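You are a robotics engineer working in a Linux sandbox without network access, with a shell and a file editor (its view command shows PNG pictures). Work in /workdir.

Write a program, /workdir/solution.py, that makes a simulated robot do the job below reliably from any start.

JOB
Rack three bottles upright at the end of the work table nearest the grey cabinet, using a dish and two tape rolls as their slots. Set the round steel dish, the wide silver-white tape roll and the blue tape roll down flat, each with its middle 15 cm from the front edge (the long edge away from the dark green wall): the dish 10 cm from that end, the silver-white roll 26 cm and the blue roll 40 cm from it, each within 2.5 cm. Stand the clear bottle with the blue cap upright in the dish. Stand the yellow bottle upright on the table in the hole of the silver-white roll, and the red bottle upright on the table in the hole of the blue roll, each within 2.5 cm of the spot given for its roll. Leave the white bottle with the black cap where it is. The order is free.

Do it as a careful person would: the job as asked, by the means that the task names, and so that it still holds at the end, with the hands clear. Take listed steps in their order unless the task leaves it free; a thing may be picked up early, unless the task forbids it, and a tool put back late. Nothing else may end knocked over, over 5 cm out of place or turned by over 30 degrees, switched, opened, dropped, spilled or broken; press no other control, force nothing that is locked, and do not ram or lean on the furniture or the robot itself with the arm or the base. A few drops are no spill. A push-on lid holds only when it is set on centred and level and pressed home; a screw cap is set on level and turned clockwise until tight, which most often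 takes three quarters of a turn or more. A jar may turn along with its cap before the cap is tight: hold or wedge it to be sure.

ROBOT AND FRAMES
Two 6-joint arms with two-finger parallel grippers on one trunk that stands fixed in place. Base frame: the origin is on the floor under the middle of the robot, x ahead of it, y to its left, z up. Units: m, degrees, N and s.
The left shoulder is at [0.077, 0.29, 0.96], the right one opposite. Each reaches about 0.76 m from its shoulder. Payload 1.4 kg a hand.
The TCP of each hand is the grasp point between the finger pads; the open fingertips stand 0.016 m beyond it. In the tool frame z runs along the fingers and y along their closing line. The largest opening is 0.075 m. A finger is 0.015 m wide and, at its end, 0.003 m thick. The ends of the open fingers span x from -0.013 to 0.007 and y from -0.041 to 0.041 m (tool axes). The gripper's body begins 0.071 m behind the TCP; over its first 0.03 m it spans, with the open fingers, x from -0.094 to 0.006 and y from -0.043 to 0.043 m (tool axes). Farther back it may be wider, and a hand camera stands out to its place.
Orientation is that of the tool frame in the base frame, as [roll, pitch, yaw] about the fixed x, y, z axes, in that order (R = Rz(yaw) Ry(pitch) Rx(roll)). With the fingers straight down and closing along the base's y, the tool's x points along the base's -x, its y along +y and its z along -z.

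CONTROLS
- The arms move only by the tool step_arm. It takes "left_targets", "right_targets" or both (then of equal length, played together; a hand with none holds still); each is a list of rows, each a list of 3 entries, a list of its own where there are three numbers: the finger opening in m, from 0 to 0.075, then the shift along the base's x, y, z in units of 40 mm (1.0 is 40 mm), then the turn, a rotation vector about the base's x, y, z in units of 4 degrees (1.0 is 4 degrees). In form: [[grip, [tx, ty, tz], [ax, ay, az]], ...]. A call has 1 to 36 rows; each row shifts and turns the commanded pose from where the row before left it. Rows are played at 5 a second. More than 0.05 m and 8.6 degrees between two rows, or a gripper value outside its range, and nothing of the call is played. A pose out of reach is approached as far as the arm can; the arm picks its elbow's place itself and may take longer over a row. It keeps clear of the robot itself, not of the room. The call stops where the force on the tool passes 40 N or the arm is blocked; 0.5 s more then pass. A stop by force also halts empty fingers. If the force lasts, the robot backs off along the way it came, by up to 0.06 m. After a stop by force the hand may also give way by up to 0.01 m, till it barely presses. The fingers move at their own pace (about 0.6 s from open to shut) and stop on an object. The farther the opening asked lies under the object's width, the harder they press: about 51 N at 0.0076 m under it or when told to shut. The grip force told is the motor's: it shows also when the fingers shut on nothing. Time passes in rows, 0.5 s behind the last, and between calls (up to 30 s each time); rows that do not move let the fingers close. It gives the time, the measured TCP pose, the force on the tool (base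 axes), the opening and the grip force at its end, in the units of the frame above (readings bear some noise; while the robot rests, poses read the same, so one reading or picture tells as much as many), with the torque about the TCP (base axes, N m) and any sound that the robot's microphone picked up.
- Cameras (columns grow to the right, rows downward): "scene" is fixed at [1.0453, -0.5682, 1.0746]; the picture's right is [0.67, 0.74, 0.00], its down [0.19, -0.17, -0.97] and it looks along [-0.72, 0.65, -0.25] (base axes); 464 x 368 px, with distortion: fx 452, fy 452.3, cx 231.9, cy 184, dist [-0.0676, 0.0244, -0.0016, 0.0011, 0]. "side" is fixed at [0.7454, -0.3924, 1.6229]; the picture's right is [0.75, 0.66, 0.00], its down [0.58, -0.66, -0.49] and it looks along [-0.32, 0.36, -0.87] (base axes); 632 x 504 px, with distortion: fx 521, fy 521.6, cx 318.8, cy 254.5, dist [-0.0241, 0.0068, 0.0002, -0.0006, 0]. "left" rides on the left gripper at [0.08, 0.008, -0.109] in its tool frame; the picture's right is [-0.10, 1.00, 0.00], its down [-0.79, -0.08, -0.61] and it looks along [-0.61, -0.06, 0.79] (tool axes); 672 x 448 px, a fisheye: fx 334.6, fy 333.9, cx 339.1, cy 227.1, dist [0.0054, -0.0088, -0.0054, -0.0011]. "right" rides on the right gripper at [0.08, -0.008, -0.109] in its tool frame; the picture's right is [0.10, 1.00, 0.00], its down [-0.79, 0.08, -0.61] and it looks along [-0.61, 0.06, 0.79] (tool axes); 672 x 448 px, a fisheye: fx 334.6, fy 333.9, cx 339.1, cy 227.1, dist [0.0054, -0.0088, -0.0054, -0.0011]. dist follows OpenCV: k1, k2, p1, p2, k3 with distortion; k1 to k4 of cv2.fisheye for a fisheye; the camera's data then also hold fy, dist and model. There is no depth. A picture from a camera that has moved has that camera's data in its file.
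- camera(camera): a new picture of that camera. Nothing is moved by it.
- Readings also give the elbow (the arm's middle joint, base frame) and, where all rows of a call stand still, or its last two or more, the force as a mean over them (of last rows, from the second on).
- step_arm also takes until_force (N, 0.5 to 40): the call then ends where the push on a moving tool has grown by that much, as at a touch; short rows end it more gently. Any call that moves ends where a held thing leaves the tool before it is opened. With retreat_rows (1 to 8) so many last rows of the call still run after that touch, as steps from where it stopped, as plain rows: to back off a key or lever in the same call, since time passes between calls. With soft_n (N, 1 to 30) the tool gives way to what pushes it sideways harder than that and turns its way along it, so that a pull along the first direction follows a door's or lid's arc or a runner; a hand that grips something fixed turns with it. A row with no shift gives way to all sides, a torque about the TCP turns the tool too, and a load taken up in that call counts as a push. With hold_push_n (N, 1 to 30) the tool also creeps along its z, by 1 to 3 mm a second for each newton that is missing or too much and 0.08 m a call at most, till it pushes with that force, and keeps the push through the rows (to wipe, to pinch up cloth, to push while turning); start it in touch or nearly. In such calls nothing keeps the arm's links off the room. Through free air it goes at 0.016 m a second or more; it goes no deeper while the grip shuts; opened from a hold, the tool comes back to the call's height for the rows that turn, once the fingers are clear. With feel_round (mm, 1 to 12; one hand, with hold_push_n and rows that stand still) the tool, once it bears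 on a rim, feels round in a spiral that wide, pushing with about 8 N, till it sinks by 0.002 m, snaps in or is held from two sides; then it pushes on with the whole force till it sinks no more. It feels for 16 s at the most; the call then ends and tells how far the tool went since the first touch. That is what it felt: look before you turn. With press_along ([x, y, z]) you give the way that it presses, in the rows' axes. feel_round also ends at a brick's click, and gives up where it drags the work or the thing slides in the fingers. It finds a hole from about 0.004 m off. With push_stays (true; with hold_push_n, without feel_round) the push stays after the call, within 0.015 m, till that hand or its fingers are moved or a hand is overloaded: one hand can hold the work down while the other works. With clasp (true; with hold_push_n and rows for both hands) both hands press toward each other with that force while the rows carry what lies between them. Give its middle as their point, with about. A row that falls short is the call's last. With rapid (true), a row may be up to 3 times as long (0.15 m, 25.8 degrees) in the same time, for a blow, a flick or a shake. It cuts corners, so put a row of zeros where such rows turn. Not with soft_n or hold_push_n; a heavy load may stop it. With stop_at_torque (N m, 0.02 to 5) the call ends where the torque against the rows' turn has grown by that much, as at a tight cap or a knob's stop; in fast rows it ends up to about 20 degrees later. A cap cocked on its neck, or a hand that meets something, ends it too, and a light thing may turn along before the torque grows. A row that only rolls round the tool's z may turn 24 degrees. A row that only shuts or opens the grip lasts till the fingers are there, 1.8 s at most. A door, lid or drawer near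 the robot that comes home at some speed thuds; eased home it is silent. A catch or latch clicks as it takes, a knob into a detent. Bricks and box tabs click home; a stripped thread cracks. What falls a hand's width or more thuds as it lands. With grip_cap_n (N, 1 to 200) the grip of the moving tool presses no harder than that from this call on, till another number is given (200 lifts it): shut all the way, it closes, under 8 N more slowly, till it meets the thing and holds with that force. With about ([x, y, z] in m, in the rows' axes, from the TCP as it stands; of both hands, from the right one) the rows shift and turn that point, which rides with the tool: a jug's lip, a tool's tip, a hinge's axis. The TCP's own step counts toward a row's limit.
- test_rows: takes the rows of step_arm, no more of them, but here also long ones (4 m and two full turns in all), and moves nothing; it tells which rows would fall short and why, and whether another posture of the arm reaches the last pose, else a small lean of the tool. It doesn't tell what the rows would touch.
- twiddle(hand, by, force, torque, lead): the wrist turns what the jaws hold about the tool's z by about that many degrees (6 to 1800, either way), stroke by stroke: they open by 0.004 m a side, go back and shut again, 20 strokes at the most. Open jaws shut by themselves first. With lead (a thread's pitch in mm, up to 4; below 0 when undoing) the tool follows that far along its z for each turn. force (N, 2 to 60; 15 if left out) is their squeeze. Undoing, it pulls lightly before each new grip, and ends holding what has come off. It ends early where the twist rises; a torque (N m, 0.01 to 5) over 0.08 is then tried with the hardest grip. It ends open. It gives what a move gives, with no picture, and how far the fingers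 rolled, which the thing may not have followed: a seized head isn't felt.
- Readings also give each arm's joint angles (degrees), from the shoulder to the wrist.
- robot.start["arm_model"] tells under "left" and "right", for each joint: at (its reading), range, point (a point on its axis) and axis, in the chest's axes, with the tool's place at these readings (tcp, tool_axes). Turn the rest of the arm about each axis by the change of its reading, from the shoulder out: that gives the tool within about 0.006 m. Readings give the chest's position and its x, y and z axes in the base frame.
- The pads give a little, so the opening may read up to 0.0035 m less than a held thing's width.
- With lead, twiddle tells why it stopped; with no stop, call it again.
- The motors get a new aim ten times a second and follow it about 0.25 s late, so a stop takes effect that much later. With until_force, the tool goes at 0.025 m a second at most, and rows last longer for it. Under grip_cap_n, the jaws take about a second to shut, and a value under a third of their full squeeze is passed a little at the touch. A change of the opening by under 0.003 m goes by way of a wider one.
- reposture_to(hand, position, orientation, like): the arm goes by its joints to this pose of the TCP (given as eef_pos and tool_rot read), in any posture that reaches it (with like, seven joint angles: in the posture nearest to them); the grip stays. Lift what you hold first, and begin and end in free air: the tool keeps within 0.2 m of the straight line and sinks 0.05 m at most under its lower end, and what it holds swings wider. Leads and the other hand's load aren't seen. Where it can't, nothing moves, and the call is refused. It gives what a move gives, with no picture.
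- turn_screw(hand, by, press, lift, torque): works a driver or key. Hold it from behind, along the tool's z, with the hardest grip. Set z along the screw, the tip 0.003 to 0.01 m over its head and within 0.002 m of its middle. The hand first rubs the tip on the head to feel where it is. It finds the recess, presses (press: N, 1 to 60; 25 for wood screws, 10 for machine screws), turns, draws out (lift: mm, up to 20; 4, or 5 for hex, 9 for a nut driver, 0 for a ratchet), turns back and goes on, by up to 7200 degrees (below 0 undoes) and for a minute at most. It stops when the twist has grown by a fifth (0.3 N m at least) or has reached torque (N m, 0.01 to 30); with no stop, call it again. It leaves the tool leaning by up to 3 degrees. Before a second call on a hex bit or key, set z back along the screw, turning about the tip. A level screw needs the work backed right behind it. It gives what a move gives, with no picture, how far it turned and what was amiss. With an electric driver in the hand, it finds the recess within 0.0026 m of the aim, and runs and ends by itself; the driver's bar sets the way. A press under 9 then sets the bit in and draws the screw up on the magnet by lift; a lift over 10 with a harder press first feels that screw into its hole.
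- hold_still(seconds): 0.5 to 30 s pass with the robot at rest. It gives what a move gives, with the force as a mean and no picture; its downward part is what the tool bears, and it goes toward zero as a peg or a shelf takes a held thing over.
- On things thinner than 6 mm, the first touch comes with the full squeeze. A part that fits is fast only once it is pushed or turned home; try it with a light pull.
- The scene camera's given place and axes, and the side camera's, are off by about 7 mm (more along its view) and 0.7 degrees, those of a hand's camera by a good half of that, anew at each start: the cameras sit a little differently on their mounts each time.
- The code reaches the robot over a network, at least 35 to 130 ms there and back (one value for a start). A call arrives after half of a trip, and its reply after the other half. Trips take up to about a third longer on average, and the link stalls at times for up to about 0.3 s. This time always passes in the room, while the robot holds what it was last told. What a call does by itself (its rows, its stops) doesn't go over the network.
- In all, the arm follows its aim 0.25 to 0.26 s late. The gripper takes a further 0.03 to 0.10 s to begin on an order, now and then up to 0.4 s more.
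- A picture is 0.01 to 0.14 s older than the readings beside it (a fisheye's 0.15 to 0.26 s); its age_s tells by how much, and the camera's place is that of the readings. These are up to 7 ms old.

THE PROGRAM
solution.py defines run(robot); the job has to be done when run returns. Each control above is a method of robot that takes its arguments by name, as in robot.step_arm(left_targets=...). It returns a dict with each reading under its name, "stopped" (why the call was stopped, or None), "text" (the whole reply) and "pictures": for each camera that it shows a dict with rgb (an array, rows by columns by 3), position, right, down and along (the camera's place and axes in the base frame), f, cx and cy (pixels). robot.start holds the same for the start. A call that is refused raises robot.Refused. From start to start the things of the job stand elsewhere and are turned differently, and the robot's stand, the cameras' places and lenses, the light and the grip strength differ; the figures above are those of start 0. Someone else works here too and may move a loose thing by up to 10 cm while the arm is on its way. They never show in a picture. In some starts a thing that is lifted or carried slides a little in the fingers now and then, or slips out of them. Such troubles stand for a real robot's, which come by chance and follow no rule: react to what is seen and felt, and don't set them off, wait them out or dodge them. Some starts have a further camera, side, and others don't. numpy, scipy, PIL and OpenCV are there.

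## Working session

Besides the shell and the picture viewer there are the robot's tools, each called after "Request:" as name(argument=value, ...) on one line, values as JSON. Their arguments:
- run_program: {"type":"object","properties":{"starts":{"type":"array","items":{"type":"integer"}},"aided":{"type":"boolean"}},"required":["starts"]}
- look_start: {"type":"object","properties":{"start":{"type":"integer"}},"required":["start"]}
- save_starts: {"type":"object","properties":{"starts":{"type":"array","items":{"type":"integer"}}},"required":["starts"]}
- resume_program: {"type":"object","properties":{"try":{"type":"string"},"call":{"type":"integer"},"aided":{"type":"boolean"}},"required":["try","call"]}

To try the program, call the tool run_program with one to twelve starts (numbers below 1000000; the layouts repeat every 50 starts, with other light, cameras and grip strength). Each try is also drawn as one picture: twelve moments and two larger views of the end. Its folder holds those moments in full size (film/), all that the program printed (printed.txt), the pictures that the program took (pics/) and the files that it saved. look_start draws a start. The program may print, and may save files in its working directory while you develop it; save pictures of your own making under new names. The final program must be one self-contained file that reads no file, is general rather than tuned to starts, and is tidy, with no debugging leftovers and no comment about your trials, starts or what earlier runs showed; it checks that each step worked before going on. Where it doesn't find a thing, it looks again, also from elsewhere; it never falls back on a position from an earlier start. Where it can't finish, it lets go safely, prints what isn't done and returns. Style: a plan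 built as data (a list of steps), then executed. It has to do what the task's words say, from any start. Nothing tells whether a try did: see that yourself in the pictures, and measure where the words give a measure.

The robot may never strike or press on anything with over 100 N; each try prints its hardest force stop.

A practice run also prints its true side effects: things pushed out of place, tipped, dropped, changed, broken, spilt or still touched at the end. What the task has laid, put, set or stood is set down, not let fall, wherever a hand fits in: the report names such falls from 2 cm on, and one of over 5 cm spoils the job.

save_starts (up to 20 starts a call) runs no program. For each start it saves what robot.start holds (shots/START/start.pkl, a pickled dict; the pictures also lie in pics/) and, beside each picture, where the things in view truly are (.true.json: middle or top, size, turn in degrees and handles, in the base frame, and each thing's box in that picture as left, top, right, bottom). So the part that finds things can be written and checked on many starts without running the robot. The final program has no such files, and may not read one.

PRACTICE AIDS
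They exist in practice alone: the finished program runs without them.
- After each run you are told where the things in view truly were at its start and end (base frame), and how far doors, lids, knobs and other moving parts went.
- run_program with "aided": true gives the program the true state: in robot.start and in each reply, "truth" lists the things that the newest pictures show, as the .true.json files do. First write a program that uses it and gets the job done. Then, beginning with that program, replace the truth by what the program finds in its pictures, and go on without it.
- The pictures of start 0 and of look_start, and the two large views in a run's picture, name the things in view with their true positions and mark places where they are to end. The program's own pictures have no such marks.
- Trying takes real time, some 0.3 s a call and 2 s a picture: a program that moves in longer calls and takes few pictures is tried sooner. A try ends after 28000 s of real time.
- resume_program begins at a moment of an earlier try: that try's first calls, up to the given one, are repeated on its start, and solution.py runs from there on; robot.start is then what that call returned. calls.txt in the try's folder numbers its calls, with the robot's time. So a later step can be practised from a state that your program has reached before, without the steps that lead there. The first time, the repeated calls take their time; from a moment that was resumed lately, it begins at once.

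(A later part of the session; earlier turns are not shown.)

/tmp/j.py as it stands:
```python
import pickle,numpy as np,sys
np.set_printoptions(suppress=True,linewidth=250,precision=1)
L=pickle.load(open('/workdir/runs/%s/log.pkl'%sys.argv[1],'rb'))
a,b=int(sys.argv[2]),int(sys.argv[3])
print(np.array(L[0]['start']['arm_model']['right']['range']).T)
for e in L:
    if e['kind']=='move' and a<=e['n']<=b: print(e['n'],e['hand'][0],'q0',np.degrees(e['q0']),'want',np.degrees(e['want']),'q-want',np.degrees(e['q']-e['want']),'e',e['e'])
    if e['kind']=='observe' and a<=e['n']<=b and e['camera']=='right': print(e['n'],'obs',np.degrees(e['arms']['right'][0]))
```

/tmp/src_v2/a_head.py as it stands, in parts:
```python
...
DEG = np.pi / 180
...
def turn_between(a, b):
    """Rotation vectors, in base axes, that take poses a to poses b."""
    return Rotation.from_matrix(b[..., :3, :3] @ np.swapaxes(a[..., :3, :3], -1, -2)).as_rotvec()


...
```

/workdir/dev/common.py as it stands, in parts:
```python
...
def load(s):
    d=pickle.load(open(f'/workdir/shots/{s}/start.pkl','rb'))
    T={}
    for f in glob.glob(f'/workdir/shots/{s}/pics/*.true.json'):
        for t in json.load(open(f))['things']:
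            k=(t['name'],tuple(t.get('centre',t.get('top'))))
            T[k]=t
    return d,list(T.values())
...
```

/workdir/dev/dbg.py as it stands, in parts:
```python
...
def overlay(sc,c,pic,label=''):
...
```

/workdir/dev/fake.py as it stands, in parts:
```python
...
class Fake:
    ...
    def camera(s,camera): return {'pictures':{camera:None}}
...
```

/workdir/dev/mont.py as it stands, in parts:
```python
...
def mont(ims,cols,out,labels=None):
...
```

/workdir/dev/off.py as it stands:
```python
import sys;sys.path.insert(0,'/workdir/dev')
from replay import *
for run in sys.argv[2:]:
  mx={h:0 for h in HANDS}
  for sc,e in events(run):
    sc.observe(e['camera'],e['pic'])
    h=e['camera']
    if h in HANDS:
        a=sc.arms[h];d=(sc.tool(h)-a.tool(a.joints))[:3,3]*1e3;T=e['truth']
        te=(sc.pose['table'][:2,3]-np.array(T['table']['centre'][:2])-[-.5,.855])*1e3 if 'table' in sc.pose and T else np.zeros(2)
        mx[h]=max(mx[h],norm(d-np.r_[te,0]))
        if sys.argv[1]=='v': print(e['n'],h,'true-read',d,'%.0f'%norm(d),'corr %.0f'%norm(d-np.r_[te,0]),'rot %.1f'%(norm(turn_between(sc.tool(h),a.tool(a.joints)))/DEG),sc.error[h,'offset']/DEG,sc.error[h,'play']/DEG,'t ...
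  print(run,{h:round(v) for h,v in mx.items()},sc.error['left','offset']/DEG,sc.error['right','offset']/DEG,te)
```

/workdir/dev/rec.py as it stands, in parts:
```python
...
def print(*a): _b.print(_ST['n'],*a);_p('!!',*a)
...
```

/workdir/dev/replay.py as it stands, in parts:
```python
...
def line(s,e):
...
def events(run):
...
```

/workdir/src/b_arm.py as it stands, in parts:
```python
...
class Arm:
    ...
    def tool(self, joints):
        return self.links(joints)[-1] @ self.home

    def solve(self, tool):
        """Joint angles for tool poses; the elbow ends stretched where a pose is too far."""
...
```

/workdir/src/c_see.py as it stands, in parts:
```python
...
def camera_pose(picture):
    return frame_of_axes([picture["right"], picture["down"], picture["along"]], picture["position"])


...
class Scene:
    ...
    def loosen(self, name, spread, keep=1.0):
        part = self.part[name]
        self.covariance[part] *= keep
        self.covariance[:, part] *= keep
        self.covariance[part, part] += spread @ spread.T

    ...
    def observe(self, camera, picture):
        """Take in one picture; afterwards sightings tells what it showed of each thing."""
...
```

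View /tmp/m.png

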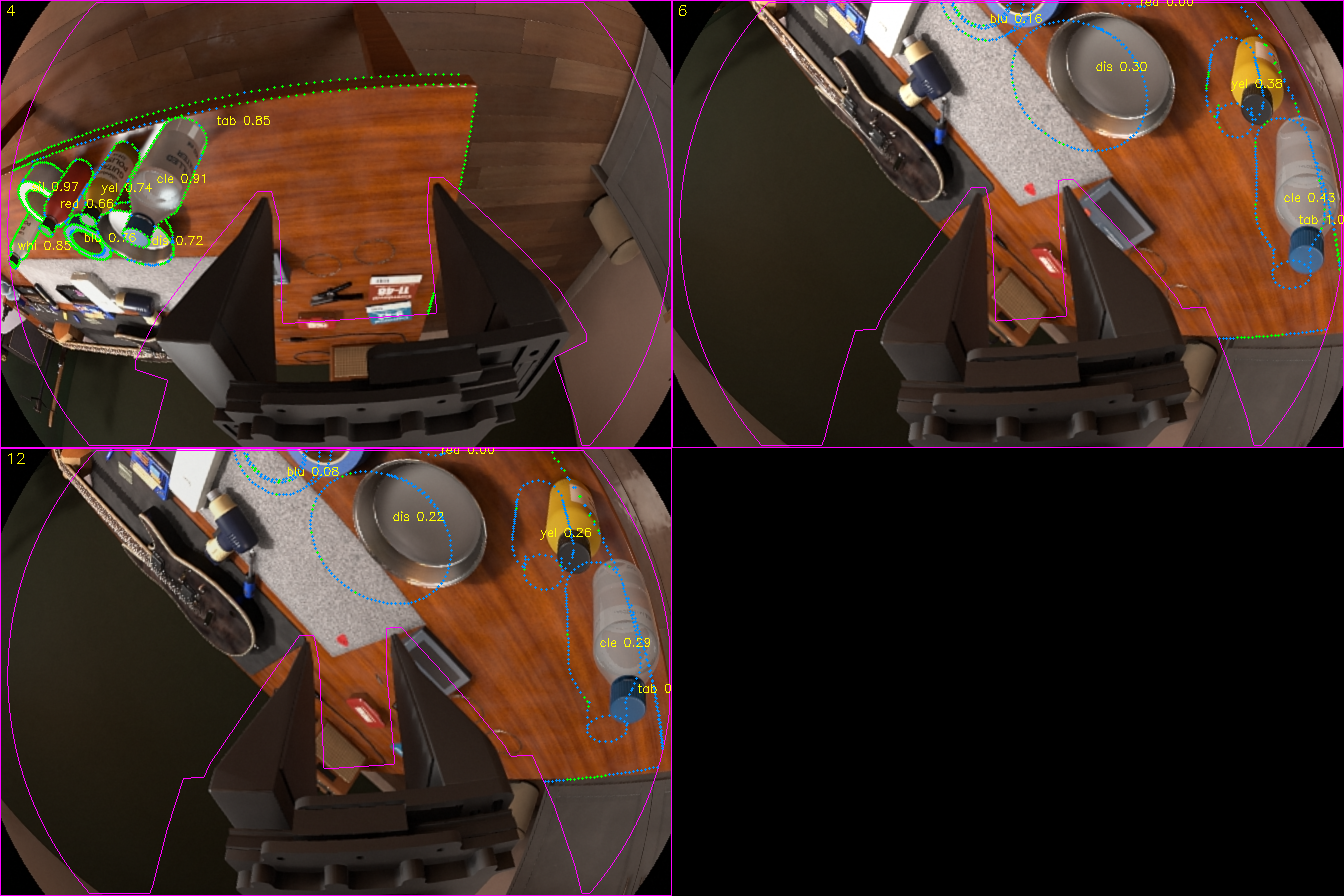

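```bash
cd /workdir && export OMP_NUM_THREADS=1 OPENBLAS_NUM_THREADS=1 && ls runs | tr '\n' ' '; python3 dev/off.py v 011_start17 | grep -v " right"; python3 /tmp/j.py 011_start17 0 12; sed -n '/^ *5 t/p' runs/011_start17/trace.txt
```

```text
003_start1 004_start0 004_start1 004_start2 004_start3 005_start10 005_start11 005_start12 005_start13 005_start14 005_start2 005_start4 005_start5 005_start6 005_start7 005_start8 005_start9 006_start7 007_start0 007_start1 007_start14 007_start2 008_start12 008_start14 008_start15 008_start16 008_start17 008_start2 008_start7 008_start9 009_start18 009_start19 009_start20 009_start21 009_start22 009_start23 010_start19 010_start24 010_start25 010_start26 010_start27 010_start28 011_start14 011_start17 011_start22 011_start28 011_start29 011_start30 011_start31 011_start32 011_start33 011_start34 011_start35 0 left true-read [ -4.9 -14.4   0.6] 15 corr 13 rot 5.2 [ 0.1 -0.1 -0.2 -4.9  0.5  0.4] [ 0. -0. -0.  0.  0.  0.] tab [-1.6 -1.8]
4 left true-read [-0.5 -2.4  3.1] 4 corr 4 rot 5.4 [ 0.  -0.2 -0.2 -5.   0.3  0.2] [ 0.  -0.1 -0.1  0.1 -0.1 -0.1] tab [-2.2 -2.1]
6 left true-read [ -7.6 -12.5  15.4] 21 corr 19 rot 5.5 [ 0.  -0.2 -0.2 -5.   0.3  0.2] [ 0.  -0.1 -0.   0.1 -0.  -0. ] tab [-2.2 -2.1]
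10 left true-read [-0.7 -2.5  2.6] 4 corr 3 rot 5.4 [-0.  -0.2 -0.3 -5.   0.2  0.1] [ 0.  -0.1 -0.1  0.2 -0.1 -0.1] tab [-1.9 -1.8]
12 left true-read [ -7.2 -13.1  14.2] 21 corr 19 rot 5.5 [-0.  -0.2 -0.3 -5.   0.2  0.1] [ 0.  -0.1 -0.   0.1 -0.1 -0. ] tab [-1.9 -1.8]
16 left true-read [-0.5 -1.6  2.7] 3 corr 3 rot 5.5 [-0.  -0.1 -0.3 -5.1  0.2  0.1] [-0.  -0.1 -0.1  0.1 -0.  -0.1] tab [-2.  -1.8]
18 left true-read [ -7.1 -13.   14.2] 21 corr 19 rot 5.5 [-0.  -0.1 -0.3 -5.1  0.2  0.1] [-0.  -0.  -0.   0.1 -0.  -0. ] tab [-2.  -1.8]
22 left true-read [-0.6 -1.7  3.1] 4 corr 3 rot 5.5 [-0.  -0.1 -0.3 -5.1  0.1  0.1] [-0.  -0.1 -0.1  0.1 -0.  -0. ] tab [-1.9 -1.8]
24 left true-read [ -7.  -13.1  13.9] 20 corr 19 rot 5.5 [-0.  -0.1 -0.3 -5.1  0.1  0.1] [-0.  -0.  -0.   0.1 -0.  -0. ] tab [-1.9 -1.8]
28 left true-read [-0.7 -1.6  3.1] 4 corr 3 rot 5.5 [-0.1 -0.1 -0.3 -5.1  0.1  0.1] [-0.  -0.1 -0.1  0.2 -0.  -0. ] tab [-1.9 -1.8]
60 left true-read [-2.1 -4.2  8.6] 10 corr 9 rot 5.1 [-0.2 -0.  -0.4 -5.   0.1 -0. ] [-0.1 -0.  -0.   0.3  0.3 -0.1] tab [-0.9 -1.7]
62 left true-read [-3.  -5.8  5.8] 9 corr 8 rot 5.1 [-0.1  0.3  0.1 -5.8  0.  -0.1] [ 0.  -0.1  0.1  0.4  0.2 -0.2] tab [-0.2 -1.8]
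64 left true-read [-2.6 -5.6  5.5] 8 corr 7 rot 5.2 [-0.1  0.3 -0.  -5.7  0.1 -0. ] [ 0.  -0.1  0.   0.4  0.2 -0.1] tab [-0.3 -1.8]
70 left true-read [-2.6 -4.6  4.3] 7 corr 6 rot 5.1 [-0.1  0.4  0.  -5.8  0.1 -0.1] [-0.  -0.   0.1  0.3  0.4 -0.2] tab [ 0.1 -1.9]
72 left true-read [-2.  -2.9  5.8] 7 corr 6 rot 5.2 [-0.1  0.4 -0.1 -5.7  0.1 -0. ] [ 0.  -0.1 -0.   0.4  0.3 -0. ] tab [-0.  -1.9]
74 left true-read [-1.8 -2.8  6.8] 8 corr 7 rot 5.2 [-0.1  0.3 -0.1 -5.7  0.1 -0. ] [ 0.  -0.1 -0.1  0.4  0.3  0. ] tab [-0.  -1.9]
80 left true-read [-1.9 -3.4  6.9] 8 corr 7 rot 5.2 [-0.   0.3 -0.1 -5.6  0.2  0. ] [ 0.  -0.1 -0.1  0.4  0.2  0. ] tab [-0.  -1.9]
82 left true-read [-1.9 -3.7  6.7] 8 corr 7 rot 5.2 [-0.   0.3 -0.1 -5.6  0.2  0. ] [ 0.1 -0.1 -0.   0.3  0.2  0. ] tab [ 0.  -1.9]
84 left true-read [ -5.4 -14.3   5.1] 16 corr 14 rot 5.1 [-0.   0.3 -0.1 -5.6  0.2  0. ] [-0.   0.   0.   0.3  0.5  0.2] tab [ 0.1 -1.9]
86 left true-read [ -5.2 -13.4   3.7] 15 corr 13 rot 5.0 [-0.1  0.3 -0.1 -5.5  0.2  0. ] [-0.1  0.1  0.1  0.2  0.5  0.1] tab [ 0.2 -2. ]
88 left true-read [ -5.6 -14.2   3.8] 16 corr 14 rot 5.1 [-0.1  0.4 -0.2 -5.5  0.2 -0. ] [-0.   0.1  0.1  0.1  0.4 -0. ] tab [ 0.3 -2. ]
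93 left true-read [ -6.1 -13.8   2.7] 15 corr 14 rot 4.9 [-0.1  0.4 -0.2 -5.5  0.2 -0. ] [-0.   0.1  0.1  0.2  0.4 -0.1] tab [ 0.3 -2. ]
95 left true-read [-1.7 -5.9  5.4] 8 corr 7 rot 5.1 [-0.1  0.3 -0.2 -5.5  0.2 -0. ] [ 0.1 -0.   0.   0.2  0.1 -0.1] tab [ 0.4 -2. ]
97 left true-read [-1.7 -5.8  5. ] 8 corr 7 rot 5.2 [-0.1  0.3 -0.2 -5.5  0.2 -0. ] [ 0.  -0.1 -0.   0.2  0.1 -0. ] tab [ 0.4 -1.9]
104 left true-read [-1.5 -5.6  5.5] 8 corr 7 rot 5.2 [-0.1  0.3 -0.2 -5.5  0.2 -0. ] [ 0.  -0.1 -0.   0.2  0.1 -0. ] tab [ 0.4 -2. ]
106 left true-read [-2.9 -5.4  4.5] 8 corr 7 rot 4.8 [-0.1  0.4 -0.3 -5.3  0.2 -0. ] [ 0.  -0.   0.1  0.4  0.1  0.1] tab [ 0.6 -1.9]
108 left true-read [-7.1 -7.9 13.9] 17 corr 17 rot 4.7 [-0.1  0.4 -0.3 -5.2  0.2 -0.1] [-0.1  0.   0.1  0.4  0.3 -0.1] tab [ 0.9 -2. ]
110 left true-read [ -6.7 -10.2   8. ] 15 corr 14 rot 4.6 [-0.1  0.4 -0.3 -5.3  0.1 -0.1] [-0.2  0.   0.2  0.5  0.2 -0. ] tab [ 1.  -2.1]
112 left true-read [ -6.7 -10.3   8.1] 15 corr 14 rot 4.7 [-0.1  0.4 -0.3 -5.3  0.1 -0.1] [-0.2 -0.   0.2  0.5  0.3 -0. ] tab [ 1.  -2.2]
119 left true-read [ -8.5 -10.5   6. ] 15 corr 14 rot 4.2 [-0.1  0.4 -0.3 -5.3  0.1 -0.1] [-0.1  0.1  0.2  0.7  0.1  0.1] tab [ 1.1 -2.1]
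122 left true-read [-2.7 -3.4  8.2] 9 corr 9 rot 4.9 [-0.1  0.4 -0.2 -5.3  0.1 -0.1] [-0.  -0.1  0.   0.3 -0.3  0.1] tab [ 1.1 -2. ]
125 left true-read [-2.3 -2.7  7.9] 9 corr 9 rot 5.0 [-0.1  0.4 -0.2 -5.3  0.1 -0.1] [ 0.  -0.   0.   0.2 -0.3  0.1] tab [ 1.1 -2. ]
133 left true-read [-2.9 -2.6  9.1] 10 corr 10 rot 5.1 [-0.1  0.4 -0.2 -5.4  0.1 -0.1] [ 0.  -0.1  0.1  0.1 -0.1  0.1] tab [ 1. -2.]
135 left true-read [-3.  -3.   9.6] 10 corr 10 rot 5.0 [-0.1  0.4 -0.2 -5.4  0.1 -0.1] [ 0.1 -0.1  0.   0.2 -0.2  0.2] tab [ 1.  -1.9]
137 left true-read [ -2.4 -12.4   2.3] 13 corr 11 rot 5.3 [-0.1  0.3 -0.1 -5.4  0.1 -0. ] [-0.1 -0.   0.1 -0.1  0.3  0.2] tab [ 1. -2.]
139 left true-read [ -3.5 -12.7   5.1] 14 corr 13 rot 5.2 [-0.1  0.3 -0.1 -5.4  0.1 -0. ] [ 0.  -0.   0.1 -0.   0.2  0. ] tab [ 1. -2.]
141 left true-read [ -3.5 -12.5   5.2] 14 corr 13 rot 5.2 [-0.1  0.3 -0.1 -5.4  0.1 -0. ] [ 0.   0.   0.1 -0.   0.1 -0.1] tab [ 1. -2.]
146 left true-read [ -3.2 -11.6   4.2] 13 corr 11 rot 5.0 [-0.1  0.3 -0.1 -5.4  0.1 -0. ] [-0.   0.   0.1  0.1  0.3 -0.1] tab [ 1. -2.]
148 left true-read [-0.4  2.2  4.3] 5 corr 6 rot 5.1 [-0.1  0.3 -0.1 -5.4  0.1 -0. ] [-0.   0.   0.   0.   0.2 -0. ] tab [ 1. -2.]
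150 left true-read [-2.7  0.2  2.8] 4 corr 5 rot 4.4 [-0.1  0.4 -0.1 -5.4  0.1 -0.1] [ 0.   0.1  0.2  0.4 -0.3  0.1] tab [ 1.3 -1.9]
160 left true-read [-1.2  1.   6.5] 7 corr 8 rot 5.1 [-0.1  0.3 -0.1 -5.4  0.1 -0.1] [-0.  -0.   0.   0.1 -0.3  0.2] tab [ 1.2 -2. ]
162 left true-read [-2.   1.1  5.1] 6 corr 7 rot 4.7 [-0.1  0.4 -0.2 -5.3  0.1 -0.1] [-0.   0.1  0.1  0.3 -0.3  0.3] tab [ 1.3 -2. ]
219 left true-read [ 1.6 -2.2  3.4] 4 corr 3 rot 5.4 [-0.1  0.4 -0.2 -5.3  0.1 -0. ] [-0.1  0.  -0.  -0.3  0.   0.1] tab [ 1.5 -1.8]
011_start17 {'left': 19, 'right': 8} [-0.1  0.4 -0.2 -5.3  0.1 -0. ] [ 0.5  0.5 -0.7 -1.2  1.8  4. ] [ 1.5 -1.8]
[[-148.  -88.    0.    2.  -88.    2. -118.]
 [ 173.  118.    0.  175.   88.  178.  118.]]
0 obs [-34.5   4.8  95.6  79.2  90.4 -34.3]
1 l q0 [42.3 13.  91.  76.5 89.9 42. ] want [ 5.9 -0.5 95.7 78.  90.7  5.5] q-want [ 0.  -0.2  0.1  0.2  0.1  0.2] e [-1.5  0.4  0.7]
5 l q0 [ 5.9 -0.8 95.9 78.1 90.9  5.6] want [ 41.3  54.   24.3  74.5 100.3  86.6] q-want [-0.1  1.  -1.5 -0.1  0.  -0.3] e [ 3.3 -1.8 -0.7]
7 l q0 [ 41.3  55.2  22.6  74.6 100.5  86.4] want [ 6.  -0.3 95.6 78.2 91.   5.7] q-want [-0.2 -0.2  0.8  0.4  0.2 -0.2] e [-4.8  2.2 -2.6]
11 l q0 [ 5.7 -0.5 96.5 78.5 91.3  5.5] want [ 41.3  54.4  23.4  74.9 100.4  86.6] q-want [ 0.1  4.5 -5.   3.9  1.  -0.3] e [ -1.2   3.2 -21.5]
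    5 t= 16.6 l n=20 d=[ 171.2 -361.2  -21.3] p=[ 483.6  -88.9 1003.6] g=36.0/36.0 gf=0 F=[ 2.2 -1.3 -0.1] 
```

```bash
cd /workdir && export OMP_NUM_THREADS=1 OPENBLAS_NUM_THREADS=1 && cat > /tmp/w.py <<'E'
import sys,copy;sys.path.insert(0,'/workdir/dev')
from replay import *
ims=[]
for sc,e in events('011_start17'):
    if e['n'] in(6,12,24):
        s=copy.deepcopy(sc);h='left';a=s.arms[h]
        T=camera_pose(e['pic'])@inv(s.mount[h])
        print('read tool',T[:3,3]*1e3,'FK(IK)-T',(a.tool(a.solve(T))-T)[:3,3]*1e3,turn_between(a.tool(a.solve(T)),T)/DEG,a.solve(T)/DEG,a.joints/DEG,a.low/DEG,e['pic'].get('age_s'))
        s.loosen((h,'play'),np.diag([1,2,2,5,5,5])*DEG);s.calibrated=set()
        t0=s.tool(h)
        s.observe(h,e['pic']);print(line(s,e));print(s.error[h,'play']/DEG,s.error[h,'offset']/DEG,(s.tool(h)-t0)[:3,3]*1e3,turn_between(t0,s.tool(h))/DEG)
        ims.append(overlay(s,h,e['pic']))
    if e['n']>24: break
    sc.observe(e['camera'],e['pic'])
mont(ims,2,'/tmp/m.png')
E
python3 /tmp/w.py; grep -E '^ +(5|11|17|23) t' runs/011_start17/trace.txt; ls runs/011_start17/pics | head -20
```

```text
read tool [ 483.7  -89.1 1002.1] FK(IK)-T [0. 0. 0.] [ 0. -0.  0.] [ 41.3  55.2  22.6  74.6 100.5  86.4] [ 41.2  55.   22.8  74.5 100.4  86.3] [-148.   -88.    13.8  -88.     2.  -118. ] 0.166
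blu 0.3/0.89 e=-1,2,1 | yel 0.9/0.94 e=0,2,0 | cle 1.0/0.97 e=0,2,0 | dis 1.0/0.99 e=0,2,0 | tab 0.91
[-0.1 -1.9 -1.  -1.4  0.2 -0.3] [ 0.  -0.3 -0.3 -4.9  0.3  0.2] [ 4.7 -1.6 26.8] [-2.6 -3.5  0.3]
read tool [479.5 -84.5 983.5] FK(IK)-T [0. 0. 0.] [ 0. -0.  0.] [ 41.5  59.   18.1  79.  101.5  86.4] [ 41.4  58.9  18.4  78.8 101.4  86.3] [-148.   -88.    13.8  -88.     2.  -118. ] 0.184
blu 0.3/0.90 e=-1,2,1 | yel 0.9/0.94 e=-1,2,0 | cle 1.0/0.98 e=0,2,0 | dis 1.0/0.96 e=0,2,0 | tab 0.87
[-0.  -2.1 -1.3 -1.8  0.2 -0.2] [-0.2 -0.3  0.2 -5.3  0.1 -0.1] [ 7.9 -4.4 32.8] [-3.1 -4.3  0.1]
read tool [480.3 -84.9 980. ] FK(IK)-T [-0.  0. -0.] [ 0. -0.  0.] [ 41.3  61.5  13.8  81.1 100.9  86.1] [ 41.2  59.7  16.8  79.5 101.   86.1] [-148.   -88.    13.8  -88.     2.  -118. ] 0.169
blu 0.3/0.91 e=-1,2,0 | yel 0.9/0.97 e=-1,2,0 | cle 1.0/0.98 e=0,2,0 | dis 1.0/0.98 e=0,2,0 | tab 0.87
[ 0.1 -2.9 -1.6 -1.9  0.4 -0.2] [-0.2 -0.3  0.3 -5.5  0.1 -0.2] [ 7.3 -5.3 40. ] [-3.7 -4.9 -0.1]
    5 t= 16.6 l n=20 d=[ 171.2 -361.2  -21.3] p=[ 483.6  -88.9 1003.6] g=36.0/36.0 gf=0 F=[ 2.2 -1.3 -0.1] 
   11 t= 31.4 l n=20 d=[ 177.6 -365.4  -14.9] p=[479.7 -83.9 982.8] g=36.0/36.0 gf=0 F=[ 1.5 -0.5 -0.1] 
   17 t= 46.9 l n=23 d=[ 172.2 -361.6  -38.5] p=[481.3 -85.2 984.2] g=36.0/36.0 gf=0 F=[ 1.5 -1.1 -0.8] 
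   23 t= 62.7 l n=23 d=[ 172.5 -361.   -38.9] p=[480.4 -83.9 982.5] g=36.0/36.0 gf=0 F=[ 3.4 -2.5 -0.6] 
000_left.json
000_left.png
000_right.json
000_right.png
000_scene.json
000_scene.png
000_side.json
000_side.png
003_scene.json
003_scene.png
004_side.json
004_side.png
005_left.json
005_left.png
008_left.json
008_left.png
011_scene.json
011_scene.png
012_side.json
012_side.png
```

```bash
cd /workdir && cat > /tmp/a.py <<'E'
import sys;sys.path.insert(0,'/workdir/dev')
from common import *
np.set_printoptions(suppress=True,linewidth=250,precision=1)
for s in (0,17,28):
    S,T=load(s)
    for h in('left','right'):
        m=S['arm_model'][h];print(s,h,(np.array(m['point'])[[0,1]]+S['chest position']).ravel()*1e3,(np.array(m['tcp'])+S['chest position']-S[h+'_eef_pos'])*1e3,m['at'],S[h+'_joint angles'])
E
python3 /tmp/a.py
cat src/a_head.py src/b_arm.py > solution.py; cat >> solution.py <<'E'
def run(robot):
    np.set_printoptions(suppress=True,linewidth=250,precision=1)
    def show(r): print(r['clock'],np.array(r['left_eef_pos'])*1e3,r['left_tool_rot'],r['left_joint angles'],r['left_ft_force'],r['left_wrist_torque'])
    show(robot.start)
    robot.camera(camera='left');robot.camera(camera='scene');robot.camera(camera='side')
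    for k in range(3):
        show(robot.hold_still(seconds=1));robot.camera(camera='left')
E
```

```text
0 left [ 59.9 300.  919.2  77.3 290.1 960.1] [ 0.   0.  -0.1] [29.49, 12.71, 0.0, 91.38, 75.68, 89.6, 29.29] [29.5, 12.7, 0.0, 91.4, 75.7, 89.6, 29.3]
0 right [  59.9 -300.   919.2   75.3 -287.3  960.1] [-0.1  0.2 -0.1] [39.46, 7.4, 0.0, 87.37, 84.56, 89.55, 39.49] [39.5, 7.4, 0.0, 87.4, 84.6, 89.5, 39.5]
17 left [ 60.  299.9 919.   74.8 286.4 959.9] [ 0.  -0.1  0. ] [42.28, 13.06, 0.0, 91.0, 76.53, 89.84, 41.97] [42.3, 13.1, 0.0, 91.0, 76.5, 89.8, 42.0]
17 right [  60.  -300.1  919.    76.5 -311.4  959.9] [ 0.2 -0.1 -0.2] [-34.57, 4.81, 0.0, 95.63, 79.15, 90.41, -34.34] [-34.6, 4.8, 0.0, 95.6, 79.1, 90.4, -34.3]
28 left [ 59.9 300.  919.2  77.6 290.8 960.1] [-0.1  0.  -0. ] [27.4, 9.0, 0.0, 95.83, 74.94, 90.37, 27.24] [27.4, 9.0, 0.0, 95.8, 74.9, 90.4, 27.2]
28 right [  59.9 -300.   919.2   77.7 -290.9  960.1] [-0.1  0.1  0.2] [26.91, 8.81, 0.0, 96.57, 74.49, 89.37, 26.96] [26.9, 8.8, 0.0, 96.6, 74.5, 89.4, 27.0]
```

Request:
resume_program(try="011_start17", call=11)

```text
start 17: the program ran to its end; ended at 36 s after 9 calls; force stops 0; side effects: none; picture: runs/012_start17/film.png
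truly, at the start (base frame, m): steel parts dish middle [0.565, -0.11, 0.781], turned -90.0 degrees; work table middle [0.88, -0.425, 0.38], turned -90.0 degrees; distilled water bottle middle [0.411, 0.055, 0.844], turned -173.0 degrees; stock parts dish top [0.565, -0.11, 0.774], turned -90.0 degrees; duct tape middle [0.444, -0.263, 0.784], turned -3.0 degrees; guitar polish bottle middle [0.417, -0.049, 0.824], turned -127.0 degrees; masking tape middle [0.58, -0.26, 0.772], turned -90.0 degrees; string cleaner bottle middle [0.425, -0.156, 0.824], turned 51.0 degrees; bottle cap middle [0.411, 0.055, 0.923], turned -173.0 degrees; bottle cap middle [0.417, -0.049, 0.883], turned -127.0 degrees; bottle cap middle [0.5, -0.38, 0.883], turned -90.0 degrees; bottle cap middle [0.425, -0.156, 0.883], turned 51.0 degrees; fret polish bottle middle [0.5, -0.38, 0.824], turned -90.0 degrees
truly, at the end (base frame, m): steel parts dish middle [0.565, -0.11, 0.781], turned -90.0 degrees; work table middle [0.88, -0.425, 0.38], turned -90.0 degrees; distilled water bottle middle [0.411, 0.055, 0.844], turned -173.0 degrees; stock parts dish top [0.565, -0.11, 0.774], turned -90.0 degrees; duct tape middle [0.444, -0.263, 0.784], turned -3.0 degrees; guitar polish bottle middle [0.417, -0.049, 0.824], turned -127.0 degrees; masking tape middle [0.58, -0.26, 0.772], turned -90.0 degrees; string cleaner bottle middle [0.425, -0.156, 0.824], turned 51.0 degrees; bottle cap middle [0.417, -0.049, 0.883], turned -127.0 degrees; bottle cap middle [0.425, -0.156, 0.883], turned 51.0 degrees; bottle cap middle [0.411, 0.055, 0.923], turned -173.0 degrees; bottle cap middle [0.5, -0.38, 0.883], turned -90.0 degrees; fret polish bottle middle [0.5, -0.38, 0.824], turned -90.0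 degrees; tuner power button middle [0.739, 0.043, 0.795], slid to -0.0 (shut 0.0, open 0.002); bench tuner middle [0.71, 0.075, 0.777], turned -82.0 degrees
truly, parts that move: tuner power button slides from 0 (shut) to 2 (open) mm: -0 at the start, -0 to -0 on the way, -0 at the end
31.4 [479.7 -83.9 982.8] [-156.4, 11.9, -130.2] [41.4, 58.9, 0.0, 18.4, 78.9, 101.4, 86.3] [5.2, -4.0, -0.7] [0.05, 0.14, -0.06]
33.0 [481.7 -85.8 994.5] [-154.5, 11.9, -129.8] [41.4, 57.8, 0.0, 18.6, 77.9, 101.4, 86.3] [4.0, -2.4, -0.8] [0.03, 0.08, -0.06]
34.6 [481.6 -85.8 994.3] [-154.5, 11.9, -129.8] [41.5, 57.7, 0.0, 18.7, 77.9, 101.4, 86.3] [3.9, -2.9, 0.4] [0.06, 0.06, -0.06]
36.2 [481.5 -85.8 994.3] [-154.5, 11.9, -129.8] [41.5, 57.7, 0.0, 18.7, 77.9, 101.4, 86.3] [4.1, -2.5, 0.9] [0.05, 0.07, -0.09]
```

```bash
cd /workdir && export OMP_NUM_THREADS=1 OPENBLAS_NUM_THREADS=1 && ls runs/012_start17/pics; cat runs/012_start17/calls.txt; cat > /tmp/w.py <<'E'
import sys,copy,json;sys.path.insert(0,'/workdir/dev')
from replay import *
ims=[]
for sc,e in events('011_start17'):
    if e['n']==12: break
    sc.observe(e['camera'],e['pic'])
for f in sorted(glob.glob('/workdir/runs/012_start17/pics/*.json')):
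    j=json.load(open(f));rgb=cv2.imread(f[:-4]+'png')[...,::-1].copy()
    if '000_' in f: continue
    if 'left' not in f: ims.append(rgb);continue
    print(f[-14:],{k:v for k,v in j.items() if k not in('dist',)})
    p={**e['pic'],**{k:j[k] for k in('position','right','down','along')},'rgb':rgb}
    s=copy.deepcopy(sc);h='left';a=s.arms[h]
    s.loosen((h,'play'),np.diag([1,2,2,5,5,5])*DEG);s.calibrated=set()
    s.observe(h,p);print(line(s,e));print(s.error[h,'play']/DEG,s.error[h,'offset']/DEG,s.tool(h)[:3,3]*1e3)
    ims.append(overlay(s,h,p))
mont(ims,3,'/tmp/m.png')
E
python3 /tmp/w.py | cut -c1-220
```

```text
017_left.json
017_left.png
018_scene.json
018_scene.png
019_side.json
019_side.png
021_left.json
021_left.png
023_left.json
023_left.png
025_left.json
025_left.png
1 9.2 s step_arm
2 9.3 s camera
3 9.7 s camera
4 10.1 s camera
5 16.6 s step_arm
6 16.7 s camera
7 24.2 s step_arm
8 24.2 s camera
9 24.6 s camera
10 25.1 s camera
11 31.4 s step_arm
12 31.4 s camera
13 31.4 s camera
14 31.5 s camera
15 33.0 s hold_still
16 33.1 s camera
17 34.6 s hold_still
18 34.7 s camera
19 36.2 s hold_still
20 36.3 s camera
/017_left.json {'position': [0.3775, -0.1264, 1.0627], 'right': [-0.5814, 0.7232, -0.373], 'down': [0.2831, 0.6095, 0.7405], 'along': [0.7628, 0.325, -0.5591], 'f': 334.6, 'cx': 339.1, 'cy': 227.1, 'fy': 333.9, 'model': 
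blu 0.3/0.90 e=-1,2,1 | yel 0.9/0.94 e=-1,3,0 | cle 1.0/0.98 e=0,2,0 | dis 1.0/0.97 e=0,2,0 | tab 0.87
[ 0.  -2.1 -1.3 -1.8  0.2 -0.2] [-0.2 -0.3  0.2 -5.3  0.1 -0.1] [ 480.1 -101.3 1030.1]
/021_left.json {'position': [0.378, -0.1266, 1.0711], 'right': [-0.5729, 0.7153, -0.4001], 'down': [0.2664, 0.6242, 0.7345], 'along': [0.7751, 0.3142, -0.5481], 'f': 334.6, 'cx': 339.1, 'cy': 227.1, 'fy': 333.9, 'model':
blu 0.4/0.93 e=0,1,1 | yel 0.9/0.91 e=0,1,0 | cle 1.0/0.93 e=0,1,0 | dis 1.0/0.89 e=0,1,0 | tab 0.88
[-0.2  0.   0.2  0.5  0.4 -0.2] [ 0.2 -0.1 -0.9 -4.6  0.3  0.4] [ 472.8  -94.8 1005. ]
/023_left.json {'position': [0.3779, -0.1266, 1.0712], 'right': [-0.5728, 0.7154, -0.4002], 'down': [0.2664, 0.6242, 0.7345], 'along': [0.7752, 0.3141, -0.5481], 'f': 334.6, 'cx': 339.1, 'cy': 227.1, 'fy': 333.9, 'model'
blu 0.4/0.91 e=0,1,1 | yel 0.9/0.91 e=0,0,0 | cle 1.0/0.92 e=0,1,0 | dis 1.0/0.88 e=0,0,0 | tab 0.90
[-0.3  0.2  0.4  0.8  0.5 -0.2] [ 0.3 -0.1 -1.  -4.6  0.3  0.5] [ 471.6  -93.9 1001.1]
/025_left.json {'position': [0.3779, -0.1266, 1.0712], 'right': [-0.5727, 0.7154, -0.4002], 'down': [0.2665, 0.6242, 0.7345], 'along': [0.7752, 0.314, -0.5481], 'f': 334.6, 'cx': 339.1, 'cy': 227.1, 'fy': 333.9, 'model':
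blu 0.4/0.93 e=0,1,1 | yel 0.9/0.91 e=0,0,0 | cle 1.0/0.92 e=0,1,0 | dis 1.0/0.89 e=0,1,0 | tab 0.91
[-0.2  0.2  0.4  0.8  0.5 -0.2] [ 0.3 -0.1 -1.  -4.6  0.3  0.5] [ 471.6  -94.  1001.1]
```

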